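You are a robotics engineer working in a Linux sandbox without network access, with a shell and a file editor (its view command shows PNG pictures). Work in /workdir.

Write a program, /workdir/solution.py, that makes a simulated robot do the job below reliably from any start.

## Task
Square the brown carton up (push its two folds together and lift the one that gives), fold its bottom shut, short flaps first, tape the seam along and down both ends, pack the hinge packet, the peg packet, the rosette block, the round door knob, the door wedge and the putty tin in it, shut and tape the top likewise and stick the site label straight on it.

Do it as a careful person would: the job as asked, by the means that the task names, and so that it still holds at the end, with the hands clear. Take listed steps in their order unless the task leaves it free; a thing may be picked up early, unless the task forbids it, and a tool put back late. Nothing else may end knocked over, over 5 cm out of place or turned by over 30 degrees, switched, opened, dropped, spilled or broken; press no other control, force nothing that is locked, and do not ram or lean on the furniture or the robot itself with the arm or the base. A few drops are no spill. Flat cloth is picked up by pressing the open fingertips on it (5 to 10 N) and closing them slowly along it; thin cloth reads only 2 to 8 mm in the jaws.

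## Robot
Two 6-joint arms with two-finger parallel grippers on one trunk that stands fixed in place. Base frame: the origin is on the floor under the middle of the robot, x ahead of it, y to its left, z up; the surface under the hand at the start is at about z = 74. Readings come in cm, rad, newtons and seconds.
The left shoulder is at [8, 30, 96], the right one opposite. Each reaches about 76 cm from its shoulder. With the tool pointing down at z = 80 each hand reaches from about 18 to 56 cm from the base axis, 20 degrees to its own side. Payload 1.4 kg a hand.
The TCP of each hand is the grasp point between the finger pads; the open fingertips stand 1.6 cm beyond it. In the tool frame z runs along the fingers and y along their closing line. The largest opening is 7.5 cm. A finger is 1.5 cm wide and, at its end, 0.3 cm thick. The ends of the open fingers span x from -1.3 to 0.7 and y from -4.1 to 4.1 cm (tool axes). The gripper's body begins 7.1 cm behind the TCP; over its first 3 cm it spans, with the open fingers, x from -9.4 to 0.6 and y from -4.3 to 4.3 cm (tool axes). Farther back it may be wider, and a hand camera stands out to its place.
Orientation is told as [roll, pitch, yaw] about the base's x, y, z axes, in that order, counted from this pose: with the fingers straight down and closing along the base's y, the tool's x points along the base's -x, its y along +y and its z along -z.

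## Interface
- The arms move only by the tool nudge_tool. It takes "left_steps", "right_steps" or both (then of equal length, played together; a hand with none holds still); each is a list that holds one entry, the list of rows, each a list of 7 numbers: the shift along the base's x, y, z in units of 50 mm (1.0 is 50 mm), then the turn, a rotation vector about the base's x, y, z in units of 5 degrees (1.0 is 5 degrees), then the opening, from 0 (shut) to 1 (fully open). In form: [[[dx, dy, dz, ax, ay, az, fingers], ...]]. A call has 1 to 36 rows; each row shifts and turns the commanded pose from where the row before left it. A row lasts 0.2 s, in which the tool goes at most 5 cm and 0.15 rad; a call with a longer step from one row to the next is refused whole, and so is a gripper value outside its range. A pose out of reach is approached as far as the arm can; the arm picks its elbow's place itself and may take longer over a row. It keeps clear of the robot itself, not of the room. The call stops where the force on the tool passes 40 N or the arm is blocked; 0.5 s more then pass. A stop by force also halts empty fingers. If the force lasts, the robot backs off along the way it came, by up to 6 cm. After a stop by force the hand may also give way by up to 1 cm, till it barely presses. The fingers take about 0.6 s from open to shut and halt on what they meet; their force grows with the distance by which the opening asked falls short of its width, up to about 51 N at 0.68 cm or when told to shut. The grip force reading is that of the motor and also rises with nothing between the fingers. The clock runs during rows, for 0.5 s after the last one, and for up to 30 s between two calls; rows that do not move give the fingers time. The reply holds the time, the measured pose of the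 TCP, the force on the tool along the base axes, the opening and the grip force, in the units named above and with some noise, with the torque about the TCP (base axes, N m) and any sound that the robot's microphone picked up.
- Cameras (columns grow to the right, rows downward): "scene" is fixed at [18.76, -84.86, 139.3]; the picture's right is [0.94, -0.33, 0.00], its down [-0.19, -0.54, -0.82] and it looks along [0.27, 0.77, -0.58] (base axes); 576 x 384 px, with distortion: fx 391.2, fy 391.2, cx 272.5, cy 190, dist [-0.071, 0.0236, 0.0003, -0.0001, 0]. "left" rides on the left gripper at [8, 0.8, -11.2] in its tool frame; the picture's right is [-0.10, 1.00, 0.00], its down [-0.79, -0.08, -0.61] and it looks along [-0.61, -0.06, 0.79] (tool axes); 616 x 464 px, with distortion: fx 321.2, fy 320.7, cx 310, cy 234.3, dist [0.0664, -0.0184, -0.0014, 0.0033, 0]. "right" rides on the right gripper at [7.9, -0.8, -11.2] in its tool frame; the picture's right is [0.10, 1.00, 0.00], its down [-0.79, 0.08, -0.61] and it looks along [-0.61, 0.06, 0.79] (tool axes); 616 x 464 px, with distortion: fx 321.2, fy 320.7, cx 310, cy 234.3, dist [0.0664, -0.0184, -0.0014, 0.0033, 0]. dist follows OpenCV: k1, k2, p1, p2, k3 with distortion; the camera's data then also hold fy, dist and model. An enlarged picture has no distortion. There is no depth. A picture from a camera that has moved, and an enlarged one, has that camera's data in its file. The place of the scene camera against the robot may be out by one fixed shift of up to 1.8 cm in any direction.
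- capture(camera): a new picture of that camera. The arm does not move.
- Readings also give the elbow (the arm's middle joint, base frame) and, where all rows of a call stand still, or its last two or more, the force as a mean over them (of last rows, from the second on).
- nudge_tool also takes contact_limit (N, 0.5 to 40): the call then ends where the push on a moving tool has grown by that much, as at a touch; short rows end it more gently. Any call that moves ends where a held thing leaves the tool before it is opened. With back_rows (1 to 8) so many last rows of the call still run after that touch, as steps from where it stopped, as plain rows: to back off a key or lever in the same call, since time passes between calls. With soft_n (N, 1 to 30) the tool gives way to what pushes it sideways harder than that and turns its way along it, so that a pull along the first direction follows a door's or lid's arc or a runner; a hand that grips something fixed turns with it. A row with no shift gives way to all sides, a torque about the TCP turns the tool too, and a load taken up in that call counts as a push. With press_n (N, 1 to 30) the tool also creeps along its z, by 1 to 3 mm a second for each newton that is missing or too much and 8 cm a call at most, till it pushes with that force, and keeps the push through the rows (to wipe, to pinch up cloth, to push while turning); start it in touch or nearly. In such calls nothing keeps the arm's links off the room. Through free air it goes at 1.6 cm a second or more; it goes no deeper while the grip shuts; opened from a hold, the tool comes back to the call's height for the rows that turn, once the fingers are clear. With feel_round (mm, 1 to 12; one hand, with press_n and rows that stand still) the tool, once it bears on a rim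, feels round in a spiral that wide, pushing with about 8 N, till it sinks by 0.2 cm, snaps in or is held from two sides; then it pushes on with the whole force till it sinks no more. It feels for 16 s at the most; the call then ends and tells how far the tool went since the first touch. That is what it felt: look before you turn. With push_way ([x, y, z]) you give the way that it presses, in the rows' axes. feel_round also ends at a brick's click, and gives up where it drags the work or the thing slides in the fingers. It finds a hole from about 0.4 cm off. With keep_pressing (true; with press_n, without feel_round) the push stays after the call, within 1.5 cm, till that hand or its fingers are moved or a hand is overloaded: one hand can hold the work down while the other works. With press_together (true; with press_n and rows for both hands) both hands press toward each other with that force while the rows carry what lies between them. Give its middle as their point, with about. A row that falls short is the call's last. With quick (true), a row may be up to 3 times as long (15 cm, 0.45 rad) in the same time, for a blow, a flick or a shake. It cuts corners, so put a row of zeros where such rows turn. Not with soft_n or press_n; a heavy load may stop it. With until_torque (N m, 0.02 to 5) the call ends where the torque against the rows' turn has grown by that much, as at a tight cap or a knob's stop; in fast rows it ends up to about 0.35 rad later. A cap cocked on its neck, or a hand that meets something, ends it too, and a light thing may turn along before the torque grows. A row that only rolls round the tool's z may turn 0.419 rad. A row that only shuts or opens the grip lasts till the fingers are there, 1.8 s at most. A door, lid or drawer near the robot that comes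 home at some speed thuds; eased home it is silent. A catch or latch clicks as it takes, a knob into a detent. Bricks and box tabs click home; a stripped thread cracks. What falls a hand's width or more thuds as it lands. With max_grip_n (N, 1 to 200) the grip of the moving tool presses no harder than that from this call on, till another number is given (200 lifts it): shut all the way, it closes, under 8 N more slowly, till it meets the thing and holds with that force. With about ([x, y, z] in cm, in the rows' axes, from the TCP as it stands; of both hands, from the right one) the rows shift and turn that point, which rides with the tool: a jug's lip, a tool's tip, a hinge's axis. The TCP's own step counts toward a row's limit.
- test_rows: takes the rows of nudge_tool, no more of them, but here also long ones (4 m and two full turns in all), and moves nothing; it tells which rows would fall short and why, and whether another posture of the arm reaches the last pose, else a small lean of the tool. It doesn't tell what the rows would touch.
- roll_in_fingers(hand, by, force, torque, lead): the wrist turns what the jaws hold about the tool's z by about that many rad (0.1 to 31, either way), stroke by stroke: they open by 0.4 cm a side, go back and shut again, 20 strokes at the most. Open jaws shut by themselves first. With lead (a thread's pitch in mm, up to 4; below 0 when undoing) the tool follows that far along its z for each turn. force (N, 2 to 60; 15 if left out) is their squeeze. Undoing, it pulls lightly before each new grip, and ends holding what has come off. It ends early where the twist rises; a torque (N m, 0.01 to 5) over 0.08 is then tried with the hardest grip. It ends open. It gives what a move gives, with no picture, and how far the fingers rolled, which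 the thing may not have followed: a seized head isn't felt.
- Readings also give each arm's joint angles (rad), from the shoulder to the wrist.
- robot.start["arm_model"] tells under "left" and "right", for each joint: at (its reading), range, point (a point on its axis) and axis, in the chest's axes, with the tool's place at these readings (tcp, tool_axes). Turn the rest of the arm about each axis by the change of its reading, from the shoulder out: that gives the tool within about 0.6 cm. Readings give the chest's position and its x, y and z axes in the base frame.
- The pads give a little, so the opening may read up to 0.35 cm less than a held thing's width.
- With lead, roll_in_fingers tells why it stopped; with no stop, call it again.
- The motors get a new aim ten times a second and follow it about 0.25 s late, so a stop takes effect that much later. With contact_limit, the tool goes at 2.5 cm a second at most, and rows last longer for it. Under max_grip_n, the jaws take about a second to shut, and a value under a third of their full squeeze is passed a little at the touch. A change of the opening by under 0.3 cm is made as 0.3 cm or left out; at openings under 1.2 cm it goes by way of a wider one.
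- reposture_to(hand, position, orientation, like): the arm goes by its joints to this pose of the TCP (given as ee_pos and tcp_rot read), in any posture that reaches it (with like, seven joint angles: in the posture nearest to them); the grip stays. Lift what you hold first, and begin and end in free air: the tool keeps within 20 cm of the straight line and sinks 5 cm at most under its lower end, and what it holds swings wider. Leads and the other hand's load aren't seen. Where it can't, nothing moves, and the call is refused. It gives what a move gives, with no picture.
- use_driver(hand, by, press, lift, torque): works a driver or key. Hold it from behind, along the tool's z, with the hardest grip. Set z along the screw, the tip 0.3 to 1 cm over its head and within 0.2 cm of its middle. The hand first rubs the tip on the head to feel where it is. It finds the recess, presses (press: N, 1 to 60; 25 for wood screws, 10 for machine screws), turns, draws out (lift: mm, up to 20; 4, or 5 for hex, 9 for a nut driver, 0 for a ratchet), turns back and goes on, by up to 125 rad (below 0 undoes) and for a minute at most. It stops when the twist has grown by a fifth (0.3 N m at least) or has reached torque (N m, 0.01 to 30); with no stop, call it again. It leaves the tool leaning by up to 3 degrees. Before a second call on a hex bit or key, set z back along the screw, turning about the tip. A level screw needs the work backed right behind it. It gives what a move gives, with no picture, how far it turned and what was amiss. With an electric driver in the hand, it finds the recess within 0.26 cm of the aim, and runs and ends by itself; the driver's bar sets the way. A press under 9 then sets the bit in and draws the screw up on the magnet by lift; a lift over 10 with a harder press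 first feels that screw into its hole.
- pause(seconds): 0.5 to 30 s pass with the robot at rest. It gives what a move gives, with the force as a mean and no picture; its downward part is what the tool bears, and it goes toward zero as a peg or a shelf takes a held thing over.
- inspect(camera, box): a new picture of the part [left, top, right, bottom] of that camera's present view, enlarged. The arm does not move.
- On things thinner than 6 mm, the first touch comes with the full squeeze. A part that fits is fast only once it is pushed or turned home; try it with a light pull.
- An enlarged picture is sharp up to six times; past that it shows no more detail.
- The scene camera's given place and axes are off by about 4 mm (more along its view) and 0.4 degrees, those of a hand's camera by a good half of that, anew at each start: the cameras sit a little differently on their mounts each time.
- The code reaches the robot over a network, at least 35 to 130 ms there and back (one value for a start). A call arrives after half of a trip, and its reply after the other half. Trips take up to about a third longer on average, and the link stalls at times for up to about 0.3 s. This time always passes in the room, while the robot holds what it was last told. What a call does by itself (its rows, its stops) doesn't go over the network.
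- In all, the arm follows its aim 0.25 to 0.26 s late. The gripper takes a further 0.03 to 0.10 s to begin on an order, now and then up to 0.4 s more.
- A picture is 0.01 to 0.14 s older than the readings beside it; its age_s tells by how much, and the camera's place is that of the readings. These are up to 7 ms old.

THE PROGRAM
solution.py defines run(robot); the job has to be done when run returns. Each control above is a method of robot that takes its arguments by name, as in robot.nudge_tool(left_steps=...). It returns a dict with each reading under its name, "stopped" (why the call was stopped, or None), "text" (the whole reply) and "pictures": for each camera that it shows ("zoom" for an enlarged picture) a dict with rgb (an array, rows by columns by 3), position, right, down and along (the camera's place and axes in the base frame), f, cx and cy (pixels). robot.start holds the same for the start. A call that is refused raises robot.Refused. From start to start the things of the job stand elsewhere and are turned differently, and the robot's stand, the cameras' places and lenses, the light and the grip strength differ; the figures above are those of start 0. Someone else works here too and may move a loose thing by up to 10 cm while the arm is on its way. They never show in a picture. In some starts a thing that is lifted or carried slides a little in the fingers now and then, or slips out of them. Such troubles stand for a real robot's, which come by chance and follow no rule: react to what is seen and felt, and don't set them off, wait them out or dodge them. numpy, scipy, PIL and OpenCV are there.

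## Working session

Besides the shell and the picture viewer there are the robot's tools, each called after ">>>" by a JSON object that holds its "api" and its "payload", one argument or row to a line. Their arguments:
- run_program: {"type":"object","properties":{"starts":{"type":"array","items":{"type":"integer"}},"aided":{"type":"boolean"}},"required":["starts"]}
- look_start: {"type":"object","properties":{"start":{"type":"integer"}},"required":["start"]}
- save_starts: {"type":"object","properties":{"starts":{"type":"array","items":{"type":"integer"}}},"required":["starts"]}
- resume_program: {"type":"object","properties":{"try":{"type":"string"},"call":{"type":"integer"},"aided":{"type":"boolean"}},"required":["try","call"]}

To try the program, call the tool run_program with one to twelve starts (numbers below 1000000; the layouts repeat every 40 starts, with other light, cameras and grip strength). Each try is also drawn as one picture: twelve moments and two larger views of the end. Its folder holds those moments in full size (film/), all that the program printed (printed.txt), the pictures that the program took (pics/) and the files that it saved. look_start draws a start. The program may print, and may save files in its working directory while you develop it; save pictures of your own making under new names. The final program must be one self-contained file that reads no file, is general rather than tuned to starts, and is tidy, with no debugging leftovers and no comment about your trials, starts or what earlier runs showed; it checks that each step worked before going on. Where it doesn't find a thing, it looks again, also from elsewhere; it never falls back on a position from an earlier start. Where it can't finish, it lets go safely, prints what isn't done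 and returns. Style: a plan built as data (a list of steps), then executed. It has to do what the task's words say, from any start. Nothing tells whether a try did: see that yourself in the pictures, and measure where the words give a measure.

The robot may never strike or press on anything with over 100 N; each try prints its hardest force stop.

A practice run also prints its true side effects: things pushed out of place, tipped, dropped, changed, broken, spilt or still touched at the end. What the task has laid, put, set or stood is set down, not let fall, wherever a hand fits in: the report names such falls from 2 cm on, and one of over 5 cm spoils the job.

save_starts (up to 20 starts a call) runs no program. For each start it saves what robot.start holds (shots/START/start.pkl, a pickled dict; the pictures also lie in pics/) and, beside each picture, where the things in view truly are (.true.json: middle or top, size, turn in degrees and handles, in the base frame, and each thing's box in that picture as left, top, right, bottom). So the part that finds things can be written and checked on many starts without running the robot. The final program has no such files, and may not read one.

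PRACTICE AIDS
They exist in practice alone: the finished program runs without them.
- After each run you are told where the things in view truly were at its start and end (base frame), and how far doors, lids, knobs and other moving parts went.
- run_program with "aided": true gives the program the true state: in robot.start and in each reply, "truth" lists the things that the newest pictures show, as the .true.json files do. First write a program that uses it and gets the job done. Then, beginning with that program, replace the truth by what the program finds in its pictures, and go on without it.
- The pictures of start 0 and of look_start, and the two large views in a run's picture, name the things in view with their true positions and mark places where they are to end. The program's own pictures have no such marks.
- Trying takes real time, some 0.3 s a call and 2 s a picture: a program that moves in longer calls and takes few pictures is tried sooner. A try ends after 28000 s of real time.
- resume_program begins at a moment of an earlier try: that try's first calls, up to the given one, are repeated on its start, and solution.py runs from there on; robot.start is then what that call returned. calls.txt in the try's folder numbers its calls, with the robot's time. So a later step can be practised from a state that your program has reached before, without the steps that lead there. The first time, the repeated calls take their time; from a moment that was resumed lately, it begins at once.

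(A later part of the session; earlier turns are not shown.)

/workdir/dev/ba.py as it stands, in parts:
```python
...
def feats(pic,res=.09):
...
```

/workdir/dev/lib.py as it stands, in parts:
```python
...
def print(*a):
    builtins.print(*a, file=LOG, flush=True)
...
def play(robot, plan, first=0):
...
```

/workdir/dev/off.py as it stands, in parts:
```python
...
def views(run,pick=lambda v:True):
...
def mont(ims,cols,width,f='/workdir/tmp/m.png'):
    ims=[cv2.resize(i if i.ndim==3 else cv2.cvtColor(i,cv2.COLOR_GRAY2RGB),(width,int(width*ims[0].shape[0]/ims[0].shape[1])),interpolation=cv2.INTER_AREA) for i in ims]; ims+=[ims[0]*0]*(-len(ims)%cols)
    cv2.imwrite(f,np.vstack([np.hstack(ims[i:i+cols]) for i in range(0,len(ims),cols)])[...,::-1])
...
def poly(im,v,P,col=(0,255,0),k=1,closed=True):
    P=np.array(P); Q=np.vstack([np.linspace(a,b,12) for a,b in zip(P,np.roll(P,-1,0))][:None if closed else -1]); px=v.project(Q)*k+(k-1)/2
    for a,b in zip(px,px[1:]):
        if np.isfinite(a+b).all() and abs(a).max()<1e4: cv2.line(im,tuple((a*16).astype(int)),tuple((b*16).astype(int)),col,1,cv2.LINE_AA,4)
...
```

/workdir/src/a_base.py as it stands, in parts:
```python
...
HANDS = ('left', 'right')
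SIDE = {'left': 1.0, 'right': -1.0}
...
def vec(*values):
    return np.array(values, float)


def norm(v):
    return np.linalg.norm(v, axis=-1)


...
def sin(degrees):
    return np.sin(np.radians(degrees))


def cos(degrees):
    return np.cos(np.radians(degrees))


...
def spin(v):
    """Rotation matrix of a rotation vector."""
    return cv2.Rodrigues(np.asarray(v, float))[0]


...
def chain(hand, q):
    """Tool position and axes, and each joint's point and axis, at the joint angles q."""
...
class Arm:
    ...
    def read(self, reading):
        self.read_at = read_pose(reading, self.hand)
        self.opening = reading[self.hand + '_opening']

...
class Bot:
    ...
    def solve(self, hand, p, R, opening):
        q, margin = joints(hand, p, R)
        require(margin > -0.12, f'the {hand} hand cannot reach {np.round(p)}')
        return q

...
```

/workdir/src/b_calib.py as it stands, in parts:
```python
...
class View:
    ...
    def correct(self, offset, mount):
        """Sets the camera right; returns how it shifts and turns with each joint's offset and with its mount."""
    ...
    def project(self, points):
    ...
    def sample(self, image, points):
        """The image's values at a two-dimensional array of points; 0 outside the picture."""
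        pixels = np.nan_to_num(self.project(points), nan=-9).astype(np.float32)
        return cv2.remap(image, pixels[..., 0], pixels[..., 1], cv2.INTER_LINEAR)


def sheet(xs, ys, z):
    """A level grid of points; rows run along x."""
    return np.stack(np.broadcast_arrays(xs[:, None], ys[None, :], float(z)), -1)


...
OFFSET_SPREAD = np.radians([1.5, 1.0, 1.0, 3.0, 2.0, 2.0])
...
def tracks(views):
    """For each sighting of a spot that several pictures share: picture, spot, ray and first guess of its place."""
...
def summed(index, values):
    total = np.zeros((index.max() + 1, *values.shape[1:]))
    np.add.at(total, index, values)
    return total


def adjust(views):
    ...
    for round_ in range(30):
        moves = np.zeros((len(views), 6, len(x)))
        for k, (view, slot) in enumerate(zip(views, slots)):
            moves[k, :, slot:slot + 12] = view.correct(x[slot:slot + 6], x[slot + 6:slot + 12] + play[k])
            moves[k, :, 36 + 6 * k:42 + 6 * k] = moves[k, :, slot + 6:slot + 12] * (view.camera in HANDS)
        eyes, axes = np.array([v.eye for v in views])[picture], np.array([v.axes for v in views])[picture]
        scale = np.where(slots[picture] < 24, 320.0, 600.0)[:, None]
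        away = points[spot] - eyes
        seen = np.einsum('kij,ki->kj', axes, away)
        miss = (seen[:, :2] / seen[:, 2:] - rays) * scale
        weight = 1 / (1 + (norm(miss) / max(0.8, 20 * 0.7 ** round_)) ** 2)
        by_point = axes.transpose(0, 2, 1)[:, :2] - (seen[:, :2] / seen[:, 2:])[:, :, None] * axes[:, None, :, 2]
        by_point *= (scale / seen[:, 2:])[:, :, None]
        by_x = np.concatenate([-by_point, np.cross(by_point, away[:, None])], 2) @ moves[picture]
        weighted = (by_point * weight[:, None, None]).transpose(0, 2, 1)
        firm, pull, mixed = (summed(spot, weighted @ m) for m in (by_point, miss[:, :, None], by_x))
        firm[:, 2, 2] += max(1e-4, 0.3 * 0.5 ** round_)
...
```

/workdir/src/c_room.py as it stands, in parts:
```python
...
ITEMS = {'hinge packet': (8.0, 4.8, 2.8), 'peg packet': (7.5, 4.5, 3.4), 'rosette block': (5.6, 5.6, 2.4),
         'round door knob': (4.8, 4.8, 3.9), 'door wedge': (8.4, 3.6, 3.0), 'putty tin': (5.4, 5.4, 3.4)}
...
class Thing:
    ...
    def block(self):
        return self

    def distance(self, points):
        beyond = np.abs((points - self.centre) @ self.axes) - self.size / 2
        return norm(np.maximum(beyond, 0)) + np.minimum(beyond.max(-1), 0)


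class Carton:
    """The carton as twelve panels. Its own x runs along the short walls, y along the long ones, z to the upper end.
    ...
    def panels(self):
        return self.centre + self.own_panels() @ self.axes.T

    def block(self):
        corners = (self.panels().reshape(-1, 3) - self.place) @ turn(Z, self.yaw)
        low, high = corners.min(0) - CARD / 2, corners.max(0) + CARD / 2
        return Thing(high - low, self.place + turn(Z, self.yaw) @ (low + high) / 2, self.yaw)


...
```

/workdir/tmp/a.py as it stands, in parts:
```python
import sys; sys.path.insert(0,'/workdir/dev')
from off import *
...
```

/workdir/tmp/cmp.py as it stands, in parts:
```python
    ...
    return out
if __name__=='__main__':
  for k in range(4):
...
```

```bash
cd /workdir && cat > dev/bc.py <<'E'
import sys; sys.path.insert(0,'/workdir/dev')
from off import *
def load(run):
    V,D=views(run); V=V[1:]
    f=f'/workdir/runs/{run}/tr.pkl'
    if not os.path.exists(f): pickle.dump(tracks(V),open(f,'wb'))
    return V,D,pickle.load(open(f,'rb'))
def grav(h,q):
    p,R,pts,ax=chain(h,q); M=[(pts[2]*.5+pts[1]*.5,1.0,1),(pts[3]*.6+pts[2]*.4,1.0,2),(pts[4],.35,3),(p+R@vec(-3.5,0,-10),.9,5)]
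    return np.array([sum(m*9.8*np.cross(c-pts[j],-Z)@ax[j]/100 for c,m,k in M if j<=k) for j in range(6)])
def ba(V,T,feats,sig,play=(.05,.0025),rounds=26,use=None,base=0):
    """feats(v)->6xK matrix of joint errors, per hand"""
    picture,spot,rays,places=T
    if use is not None:
        m=np.isin(picture,use); cnt=np.bincount(spot[m],minlength=spot.max()+1); m&=cnt[spot]>1
        picture,rays,places=picture[m],rays[m],places[m]; spot=np.unique(spot[m],return_inverse=True)[1]
    K=len(sig); n=K+12; cams=(*HANDS,'scene'); slots=np.array([n*cams.index(v.camera) for v in V])
    F=[feats(v) if v.camera in HANDS else np.zeros((6,K)) for v in V]
    spread=np.r_[np.tile(np.r_[sig,[.15]*3,[.003]*3,[base+1e-4]*3,[base/40+1e-6]*3],2),[.01]*K,[1.2]*3,[.012]*3,[1e-4]*6,np.tile([play[0]]*3+[play[1]]*3,len(V))]
    points=summed(spot,places)/np.bincount(spot)[:,None]; x=np.zeros(len(spread)); pl=x[3*n:].reshape(-1,6)
    for r in range(rounds):
        moves=np.zeros((len(V),6,len(x)))
        for k,(v,s) in enumerate(zip(V,slots)):
            J=v.correct(F[k]@x[s:s+K],x[s+K:s+K+6]+pl[k]*(v.camera in HANDS))
            moves[k,:,s:s+K]=J[:,:6]@F[k]; moves[k,:,s+K:s+K+6]=J[:,6:]; moves[k,:,3*n+6*k:3*n+6*k+6]=J[:,6:]*(v.camera in HANDS)
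            if v.camera in HANDS:
                o=vec(6,30*SIDE[v.camera],96); B=spin(x[s+K+9:s+n]); v.eye=o+B@(v.eye-o)+x[s+K+6:s+K+9]; v.axes=B@v.axes
                moves[k,:,s+K+6:s+n]=np.block([[np.eye(3),np.cross(np.eye(3),v.eye-o).T],[np.zeros((3,3)),np.eye(3)]])
        eyes,axes=np.array([v.eye for v in V])[picture],np.array([v.axes for v in V])[picture]
        scale=np.where(slots[picture]<2*n,320.,600.)[:,None]; away=points[spot]-eyes; seen=np.einsum('kij,ki->kj',axes,away)
        miss=(seen[:,:2]/seen[:,2:]-rays)*scale; weight=1/(1+(norm(miss)/max(.8,20*.7**r))**2)
        bp=axes.transpose(0,2,1)[:,:2]-(seen[:,:2]/seen[:,2:])[:,:,None]*axes[:,None,:,2]; bp*=(scale/seen[:,2:])[:,:,None]
        import scipy.sparse as sp
        loc=np.concatenate([-bp,np.cross(bp,away[:,None])],2); N=len(picture)
        rows=np.repeat(np.arange(2*N),6); cols=(6*np.repeat(picture,2)[:,None]+np.arange(6)).ravel(); w=np.repeat(np.sqrt(weight),2)
        A=sp.csr_matrix(((loc.reshape(-1,6)*w[:,None]).ravel(),(rows,cols)),(2*N,6*len(V)))
        Bm=sp.csr_matrix(((bp.reshape(-1,3)*w[:,None]).ravel(),(np.repeat(np.arange(2*N),3),(3*np.repeat(spot,2)[:,None]+np.arange(3)).ravel())),(2*N,3*len(points)))
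        firm=summed(spot,(bp*weight[:,None,None]).transpose(0,2,1)@bp); firm[:,2,2]+=max(1e-4,.3*.5**r); G=sp.bsr_matrix((np.linalg.inv(firm+1e-5*np.eye(3)),np.arange(len(points)),np.arange(len(points)+1)))
        e=miss.ravel()*w; AB=A.T@Bm; M=moves.reshape(-1,len(x))
        H=M.T@(A.T@A-AB@G@AB.T).toarray()@M+np.diag(spread**-2); g=M.T@(A.T@e-AB@(G@(Bm.T@e)))+x*spread**-2
        d=-np.linalg.solve(H,g); points-=(G@(Bm.T@e+AB.T@(M@d))).reshape(-1,3); x+=d
    cost=(.64*np.log1p((norm(miss)/.8)**2)).sum()
    good=np.bincount(picture[norm(miss)<1.5],minlength=len(V))
    return dict(x=x[:3*n].reshape(3,n),play=pl,cost=cost,prior=(x[3*n:]**2/spread[3*n:]**2).sum(),good=good,points=points,sd=np.sqrt(np.diag(np.linalg.inv(H)))[:3*n].reshape(3,n),K=K)
I6=np.eye(6); D_=np.radians
MODELS={'const':(lambda v:I6,OFFSET_SPREAD),
 'grav':(lambda v:np.hstack([I6,np.diag(grav(v.camera,v.read))]),np.r_[OFFSET_SPREAD,D_([.01,.5,.5,2,2,2])]),
 'lin':(lambda v:np.hstack([I6,np.diag(v.read-D_([15,15,100,40,90,0]))]),np.r_[OFFSET_SPREAD,[.03]*6]),
 'way':(lambda v:np.hstack([I6,np.diag(getattr(v,'way',np.zeros(6)))]),np.r_[OFFSET_SPREAD,[.01]*6]),
 'sincos':(lambda v:np.hstack([I6,np.diag(np.sin(v.read)),np.diag(np.cos(v.read))]),np.r_[OFFSET_SPREAD,[.02]*12]),
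}
if __name__=='__main__':
  for run in sys.argv[1:]:
    V,D,T=load(run); print(run,len(V),len(T[0]))
    for name,(f,s) in list(MODELS.items())+[('base',MODELS['const'])]:
        r=ba(V,T,f,s,base=.5*(name=='base')); K=r['K']; ok=r['good']>25
        print(f"{name}: cost {r['cost']:.0f} prior {r['prior']:.0f} views {ok.sum()} play {np.sqrt((r['play'][ok,:3]**2).mean()):.3f} {np.degrees(np.sqrt((r['play'][ok,3:]**2).mean())):.3f}")
        for i in (0,1): print('    ',np.degrees(r['x'][i,:K]).round(1),r['x'][i,K:K+3],*((r['x'][i,K+6:K+9],np.degrees(r['x'][i,K+9:])) if name=='base' else ()))
E
time python3 dev/bc.py 075_start0 075_start7
```

```text
075_start0 89 11384
const: cost 6052 prior 372 views 89 play 0.031 0.145
     [-0.6  1.2 -0.3  4.   0.1  0.3] [-0.12  0.25 -0.05]
     [-0.8  1.  -0.1  2.9 -2.4 -0.4] [-0.29  0.24 -0.87]
grav: cost 5978 prior 280 views 89 play 0.027 0.124
     [-0.6  0.5 -0.2  3.7  0.   0.4  0.   0.1  0.1  0.5  1.3  0.7] [-0.1   0.12  0.15]
     [-0.7  0.5  0.1  2.6 -2.4 -0.3  0.   0.   0.1  0.3  0.5 -0.4] [-0.29  0.21 -0.71]
lin: cost 5980 prior 290 views 89 play 0.029 0.124
     [-0.5  0.8  0.1  4.1  0.   0.5 -0.1 -0.1 -0.5 -0.5 -0.7 -0.1] [-0.1   0.17  0.12]
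     [-0.7  0.5  0.6  2.8 -2.4 -0.2  0.1  0.2 -0.2 -0.3 -0.2 -0. ] [-0.29  0.24 -0.72]
way: cost 6007 prior 259 views 89 play 0.026 0.119
     [-0.6  1.2 -0.3  4.   0.1  0.4 -0.1 -0.1 -0.  -0.1 -0.2 -0. ] [-0.13  0.23  0.03]
     [-0.7  1.   0.   2.9 -2.4 -0.4 -0.1 -0.1 -0.1 -0.1 -0.1  0. ] [-0.29  0.24 -0.81]
sincos: cost 5978 prior 277 views 89 play 0.029 0.121
     [-0.7  0.5  0.4  3.7  0.1  0.5 -0.1 -0.  -0.3 -0.1 -0.1 -0.1  0.3  0.4  0.5  0.6  0.7  0.1] [-0.1   0.16  0.13]
     [-0.6  0.7  0.6  2.3 -2.4 -0.3  0.   0.1 -0.   0.1 -0.1 -0.1 -0.2 -0.2  0.3  0.7  0.3 -0. ] [-0.29  0.22 -0.69]
base: cost 6014 prior 327 views 89 play 0.030 0.133
     [-0.8  0.5 -0.3  4.1  0.   0.4] [-0.1   0.22 -0.09] [-0.04  0.09 -0.07] [0.14 0.03 0.  ]
     [ 0.1  1.2  0.   2.7 -2.5 -0.2] [-0.29  0.22 -0.81] [ 0.09 -0.06  0.07] [-0.09 -0.81 -0.58]
075_start7 89 11730
const: cost 6520 prior 434 views 88 play 0.031 0.161
     [ 0.1  0.9 -0.1 -1.9 -2.7 -2.5] [-0.03  0.03 -0.09]
     [-1.5  1.1 -0.1  0.6 -0.9  0.2] [ 0.08 -0.09  0.21]
grav: cost 6396 prior 296 views 88 play 0.026 0.132
     [ 0.1 -0.1 -0.1 -2.  -2.8 -2.3  0.   0.1  0.1  0.6  1.5  1. ] [-0.02 -0.11  0.2 ]
     [-1.4  0.4  0.2  0.2 -0.8  0.3  0.   0.1  0.1  0.4  0.5  0.1] [ 0.08 -0.14  0.39]
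lin: cost 6387 prior 301 views 88 play 0.027 0.132
     [ 0.4  0.4  0.3 -1.5 -2.8 -2.2 -0.3 -0.3 -0.7 -0.8 -0.7 -0.1] [-0.02  0.    0.17]
     [-1.4  0.5  0.7  0.5 -0.8  0.3 -0.  -0.  -0.6 -0.5 -0.2 -0.1] [ 0.08 -0.06  0.4 ]
way: cost 6463 prior 311 views 88 play 0.025 0.137
     [ 0.2  0.9 -0.1 -1.8 -2.7 -2.4 -0.1 -0.1 -0.  -0.1 -0.2 -0.1] [-0.04  0.02  0.01]
     [-1.5  1.1 -0.   0.6 -0.9  0.3 -0.1 -0.1 -0.1 -0.1 -0.1 -0. ] [ 0.09 -0.11  0.28]
sincos: cost 6385 prior 289 views 88 play 0.026 0.129
     [ 0.2  0.7  0.6 -2.  -2.8 -2.2 -0.2 -0.3 -0.2 -0.2 -0.  -0.1  0.3 -0.2  0.7  0.9  0.8  0.1] [-0.02 -0.01  0.19]
     [-1.3  0.3  0.9  0.1 -1.   0.4 -0.1  0.  -0.2 -0.1  0.1 -0.1 -0.1  0.3  0.6  0.7  0.2 -0.1] [ 0.08 -0.07  0.42]
base: cost 6416 prior 336 views 88 play 0.029 0.139
     [-0.5  0.   0.  -1.9 -2.8 -2.3] [-0.03 -0.05 -0.1 ] [-0.41  0.08  0.01] [0.41 0.14 0.07]
     [-0.7  1.2  0.   0.5 -0.9  0.5] [ 0.08 -0.12  0.3 ] [ 0.29 -0.35 -0.19] [-0.14 -1.02  0.14]
real	1m16.813s
user	2m6.525s
sys	0m2.308s
```

```bash
cd /workdir && cat > tmp/a.py <<'E'
import sys; sys.path.insert(0,'/workdir/dev')
from off import *
ims=[]
V,D=views('075_start0',lambda v:v.tag=='wide' and v.camera=='left' and v.read[0]>.7)
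c=Carton((43.5,-4.5),0,-90,-88)
for v in V[:5]+views('074_start0',lambda v:v.tag=='bring_carton' and v.camera=='left')[0][:1]:
    im=v.rgb.copy()
    for P in c.panels(): poly(im,v,P)
    print(np.degrees(v.read).round(),v.eye,v.given[0],chain('left',v.read)[0]+chain('left',v.read)[1]@vec(8,.8,-11.2)); ims.append(im)
mont(ims,3,500)
E
python3 tmp/a.py
```

```text
[ 43.  22.  87.  64. 131. -59.] [ 37.2   17.29 113.52] [ 37.25  16.98 113.51] [ 37.21  16.95 113.46]
[ 43.  10.  96.  39.  96. -59.] [ 37.79  16.26 107.99] [ 38.27  15.38 108.39] [ 38.29  15.4  108.29]
[ 55.  -6. 129.  25. 124. -21.] [ 22.03  19.97 100.79] [ 22.54  19.23 100.55] [ 22.49  19.24 100.41]
[43. 41. 45. 69. 99. 46.] [ 30.65  -2.66 106.8 ] [ 30.86  -3.52 106.96] [ 30.78  -3.57 106.84]
[ 56.  19.  90.  35. 120.  59.] [23.11 -5.54 99.71] [ 23.3   -6.59 100.28] [ 23.24  -6.6  100.14]
[ 63.  42.  85.  44.  97. -28.] [27.35  3.36 92.3 ] [27.6   2.39 92.01] [27.66  2.56 91.96]
```

View /workdir/tmp/m.png

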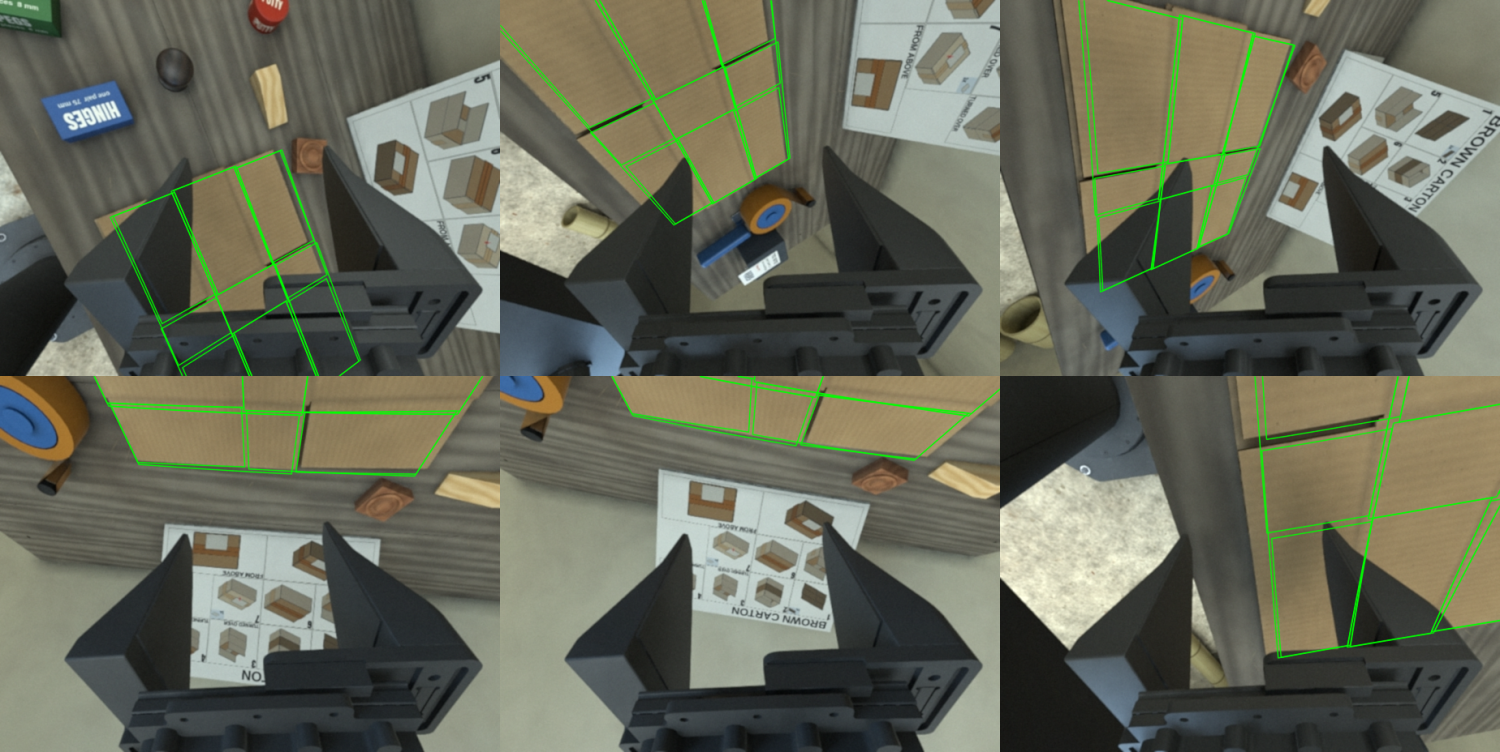

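```bash
cd /workdir && cat > tmp/a.py <<'E'
import sys; sys.path.insert(0,'/workdir/dev')
from bc import *
ims=[]
for run,c in (('075_start0',Carton((43.5,-4.5),0,-90,-88)),('075_start7',Carton((38.5,15.5),0,-90,-88))):
    V,D,T=load(run)
    for name,use in (('const',range(21)),('const',None),('grav',None)):
        r=ba(V,T,*MODELS[name],use=None if use is None else list(use)); P=r['points']; 
        m=(abs(P[:,2]-74)<2)&(c.block().distance(P)>1.5)&(P[:,0]<72)&(P[:,0]>15)&(abs(P[:,1])<70); Q=P[m]; A=np.c_[np.ones(len(Q)),Q[:,0]-45,Q[:,1]]; w=np.ones(len(Q))
        for i in range(20): k=np.linalg.lstsq(A*w[:,None],(Q[:,2]-74)*w,rcond=None)[0]; e=Q[:,2]-74-A@k; w=1/np.sqrt(1+(e/.15)**2)
        print(run,name,use,len(Q),'plane',k[0].round(2),np.degrees(k[1:]),(abs(e)<.2).mean().round(2),'sd',np.degrees(r['sd'][0,:6]),r['sd'][0,r['K']:r['K']+3])
    im=np.full((800,1400,3),255,np.uint8)
    for p in P:
        if abs(p[2]-74.5)<2: cv2.circle(im,(int(700-p[1]*10),int(950-p[0]*10)),2,[int(t) for t in cv2.applyColorMap(np.uint8([[np.clip((p[2]-73)*80,0,255)]]),cv2.COLORMAP_JET)[0,0,::-1]],-1)
    for Pn in c.panels(): cv2.polylines(im,[np.int32(np.c_[700-Pn[:,1]*10,950-Pn[:,0]*10])],True,(0,0,0))
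    ims.append(im)
mont(ims,1,1000)
E
python3 tmp/a.py
```

```text
075_start0 const range(0, 21) 257 plane 0.79 [-2.24  0.15] 0.28 sd [0.17 0.29 0.29 0.23 0.1  0.21] [0.06 0.07 0.07]
075_start0 const None 1023 plane 0.04 [-0.73  0.03] 0.24 sd [0.06 0.08 0.12 0.1  0.04 0.17] [0.04 0.02 0.03]
075_start0 grav None 1064 plane -0.1 [-0.09 -0.12] 0.17 sd [0.06 0.15 0.27 0.11 0.04 0.17] [0.04 0.03 0.04]
075_start7 const range(0, 21) 273 plane 0.79 [0.12 1.56] 0.3 sd [0.18 0.32 0.34 0.26 0.1  0.22] [0.07 0.08 0.08]
075_start7 const None 1072 plane -0.05 [-0.34  0.56] 0.15 sd [0.06 0.09 0.13 0.11 0.04 0.17] [0.04 0.03 0.04]
075_start7 grav None 1119 plane -0.18 [0.53 0.93] 0.14 sd [0.07 0.18 0.28 0.12 0.04 0.17] [0.04 0.03 0.04]
```

View /workdir/tmp/m.png

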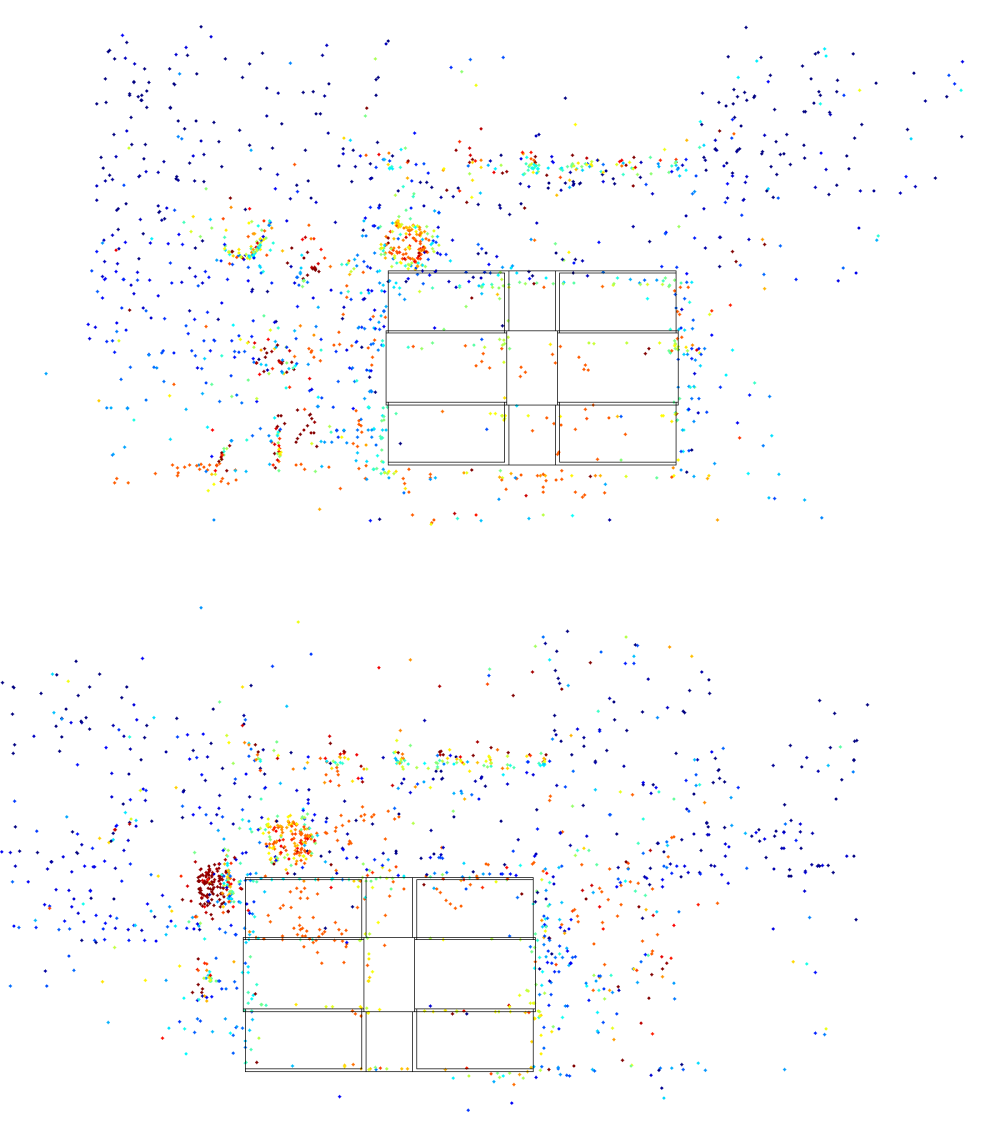

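```bash
cd /workdir && cat > tmp/a.py <<'E'
import sys; sys.path.insert(0,'/workdir/dev')
from bc import *
ims=[]
for run,c in (('075_start0',Carton((43.5,-4.5),0,-90,-88)),('075_start7',Carton((38.5,15.5),0,-90,-88))):
    V,D,T=load(run)
    for name,use in (('const',range(21)),('grav',None)):
        r=ba(V,T,*MODELS[name],use=None if use is None else list(use)); K=r['K']; print(run,name,r['x'][2,K:K+3],np.degrees(r['x'][2,K+3:K+6]),r['sd'][2,K:K+3])
    # top views
    for cams in (HANDS,('scene',)):
        G=sheet(np.arange(75,20,-.08),np.arange(50,-35,-.08),74.9); acc=[]
        for v in V:
            if v.camera in cams:
                m=v.sample(v.free,G)>250; a=v.sample(v.rgb,G).astype(np.float16); a[~m]=np.nan; acc.append(a)
        im=np.nan_to_num(np.nanmedian(acc[::2] if len(acc)>5 else acc,0)).astype(np.uint8)
        for Pn in c.panels(): cv2.polylines(im,[np.int32(np.c_[(50-Pn[:,1])/.08,(75-Pn[:,0])/.08])],True,(0,255,0))
        for n,t in D['truth'].items():
            if n in ITEMS: cv2.circle(im,(int((50-t['centre'][1])/.08),int((75-t['centre'][0])/.08)),3,(255,0,255),-1)
        ims.append(im)
mont(ims,2,800)
E
python3 tmp/a.py 2>&1 | grep -v -i warn
```

```text
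  im=np.nan_to_num(np.nanmedian(acc[::2] if len(acc)>5 else acc,0)).astype(np.uint8)
075_start0 const [-0.41 -0.19 -0.02] [0.01 1.17 0.33] [0.3  0.2  0.31]
075_start0 grav [-0.12 -0.11 -0.31] [0.04 1.48 0.36] [0.14 0.11 0.21]
075_start7 const [2.26 1.34 1.42] [-0.03  0.66 -0.89] [0.5  0.4  0.52]
075_start7 grav [2.79 1.44 0.9 ] [-0.1   0.92 -0.87] [0.29 0.28 0.36]
```

View /workdir/tmp/m.png

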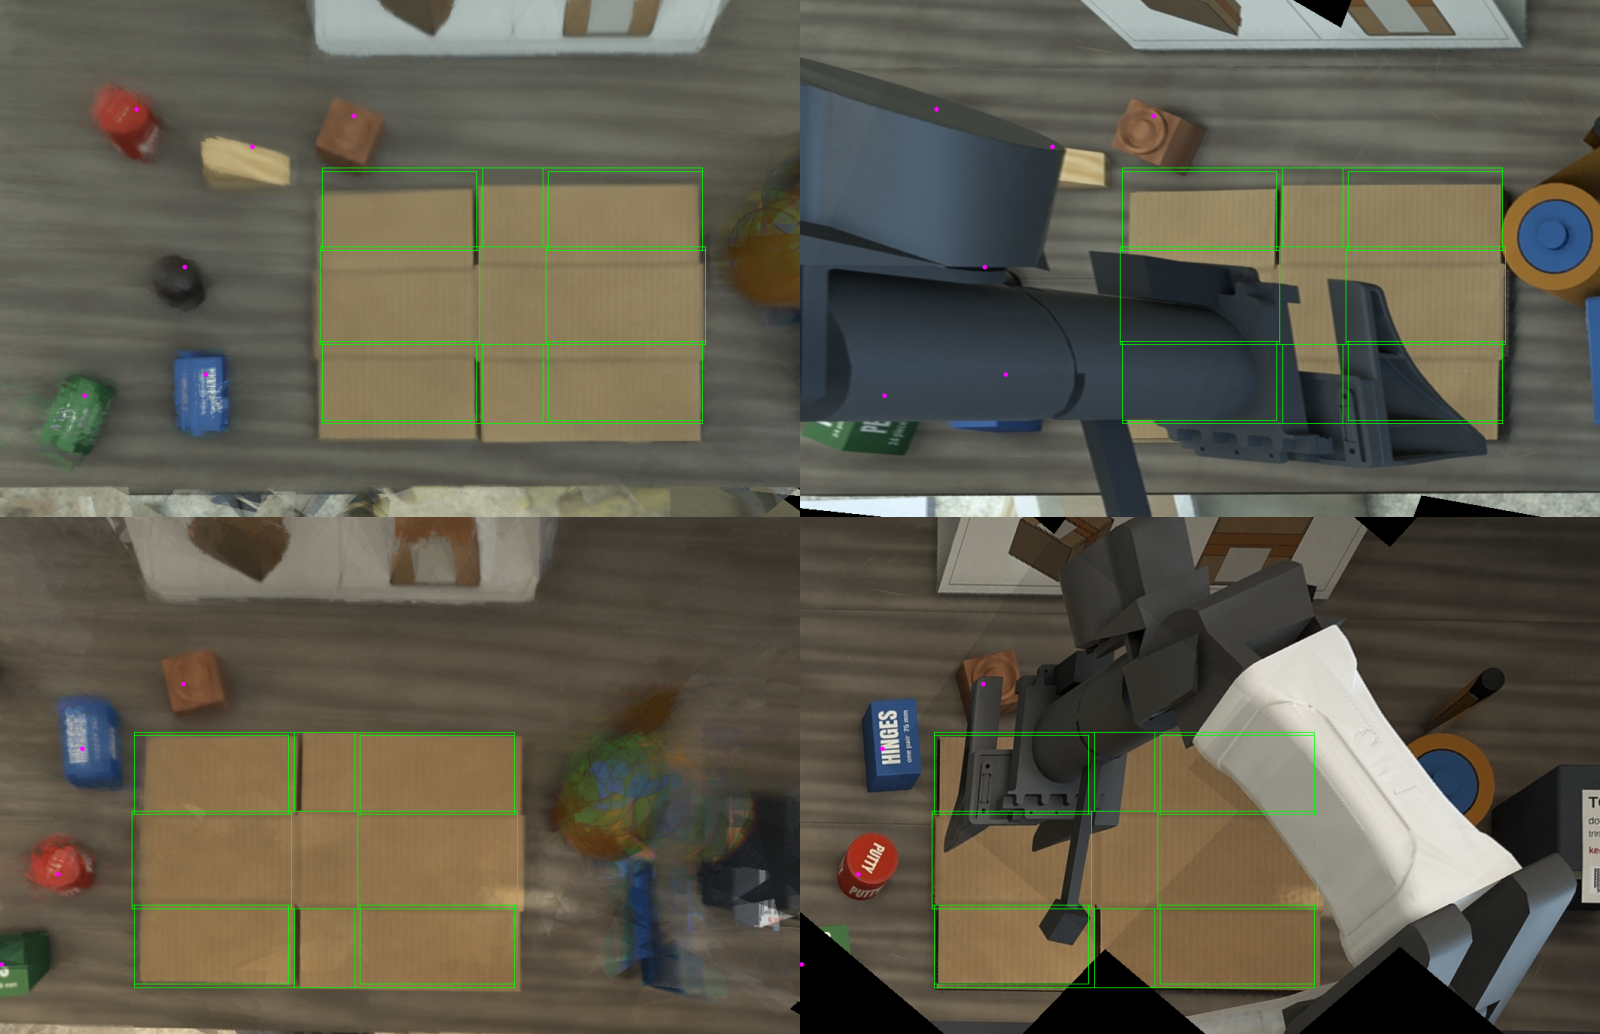

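```bash
cd /workdir
cat > tmp/a.py <<'E'
import sys; sys.path.insert(0,'/workdir/dev')
from off import *
V,D=views('074_start1',lambda v:v.tag in('square_up','stand_up','true_up','fold_short_flaps','fold_long_flaps'))
V=V[3:]
mont([cv2.resize(v.rgb,(616,464)) for v in V],3,480)
print([(v.tag,v.camera,v.rgb.shape) for v in V][:4])
E
python3 tmp/a.py
```

```text
[('square_up', 'left', (464, 616, 3)), ('square_up', 'right', (464, 616, 3)), ('square_up', 'scene', (384, 576, 3)), ('stand_up', 'left', (464, 616, 3))]
```

View /workdir/tmp/m.png

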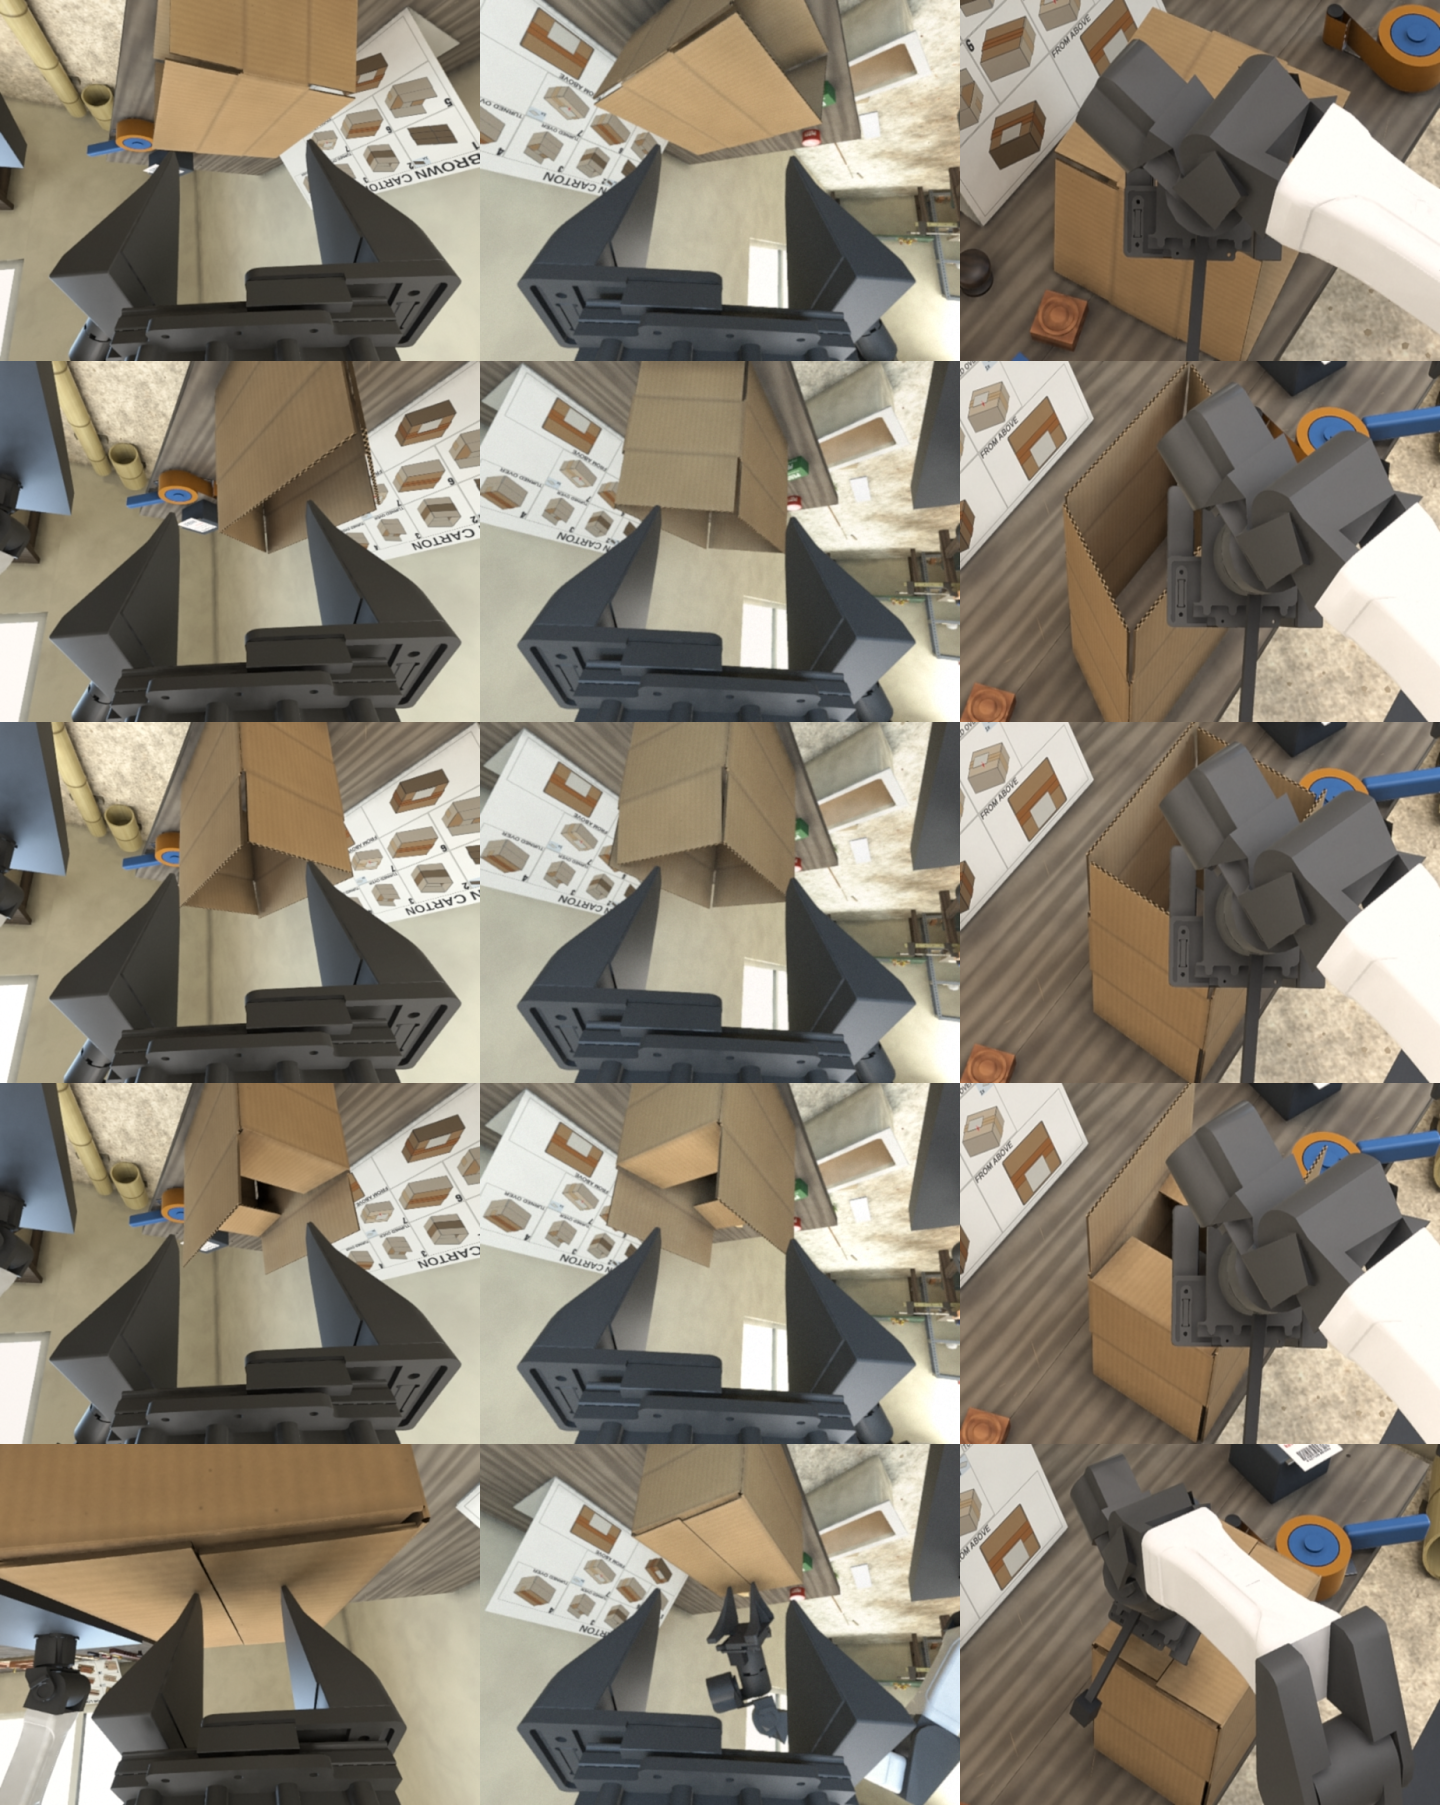

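```bash
cd /workdir && cat > tmp/a.py <<'E'
import sys; sys.path.insert(0,'/workdir/dev')
from off import *
ims=[]
V,D=views('075_start0',lambda v:v.camera in HANDS); V2,D2=views('075_start7',lambda v:v.camera in HANDS)
for n,r in (('round door knob',5),('door wedge',6),('rosette block',5),('putty tin',5),('blue tape gun',18),('site label',11)):
    C=[]
    for VV,DD,sh in ((V,D,vec(-1.6,.3,0)),(V2,D2,vec(.1,-.7,0))):
        c=vec(*DD['truth'][n]['centre'])+sh
        for v in VV:
            px=v.project(c); d=norm(c-v.eye); k=320*r/d
            if np.isfinite(px).all() and k*.6<px[0]<616-k*.6 and k*.5<px[1]<330 and v.free[int(px[1]),int(px[0])]: C.append((np.degrees(np.arcsin((v.eye[2]-c[2])/d)),d,cv2.resize(cv2.getRectSubPix(v.rgb,(int(2*k),int(2*k)),tuple(px)),(260,260),interpolation=cv2.INTER_CUBIC)))
    C.sort(key=lambda c:c[1]); C=sorted(C[:16],key=lambda c:c[0]); C=[C[int(i)] for i in np.linspace(0,len(C)-1,5)]
    print(n,[(round(c[0]),round(c[1])) for c in C],{k:v for k,v in D['truth'][n].items() if k not in('name','box')}); ims+=[c[2] for c in C]
mont(ims,5,260)
E
python3 tmp/a.py
```

```text
round door knob [(31, 32), (41, 37), (55, 38), (67, 38), (89, 31)] {'centre': [46.6, 30.4, 75.9], 'size': [4.8, 4.8, 3.9], 'yaw': 103.0, 'tilt': 0, 'foot_top_z': [74.0, 77.9]}
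door wedge [(29, 35), (39, 35), (46, 38), (59, 37), (86, 36)] {'centre': [59.4, 23.2, 75.5], 'size': [8.4, 3.6, 3.0], 'yaw': -88.0, 'tilt': 0, 'foot_top_z': [74.0, 77.0]}
rosette block [(28, 36), (39, 31), (50, 36), (63, 36), (72, 30)] {'centre': [62.6, 12.4, 75.2], 'size': [5.6, 5.6, 2.4], 'yaw': -23.0, 'tilt': 0, 'foot_top_z': [74.0, 76.4]}
putty tin [(23, 43), (44, 42), (57, 41), (60, 36), (70, 42)] {'centre': [63.4, 35.5, 75.7], 'size': [5.4, 5.4, 3.4], 'yaw': -34.0, 'tilt': 0, 'foot_top_z': [74.0, 77.4]}
blue tape gun [(30, 44), (43, 35), (60, 36), (63, 37), (82, 39)] {'centre': [45.9, -35.3, 76.9], 'size': [30.7, 12.5, 5.8], 'yaw': 5.0, 'tilt': 0, 'foot_top_z': [74.0, 79.8], 'handles': [[36.7, -37.8, 76.9]]}
site label [(14, 72), (18, 54), (25, 63), (45, 34), (82, 26)] {'centre': [42.0, -50.0, 81.5], 'size': [7.6, 11.4, 0.0], 'yaw': -90.0, 'tilt': 0, 'foot_top_z': [81.4, 81.6]}
```

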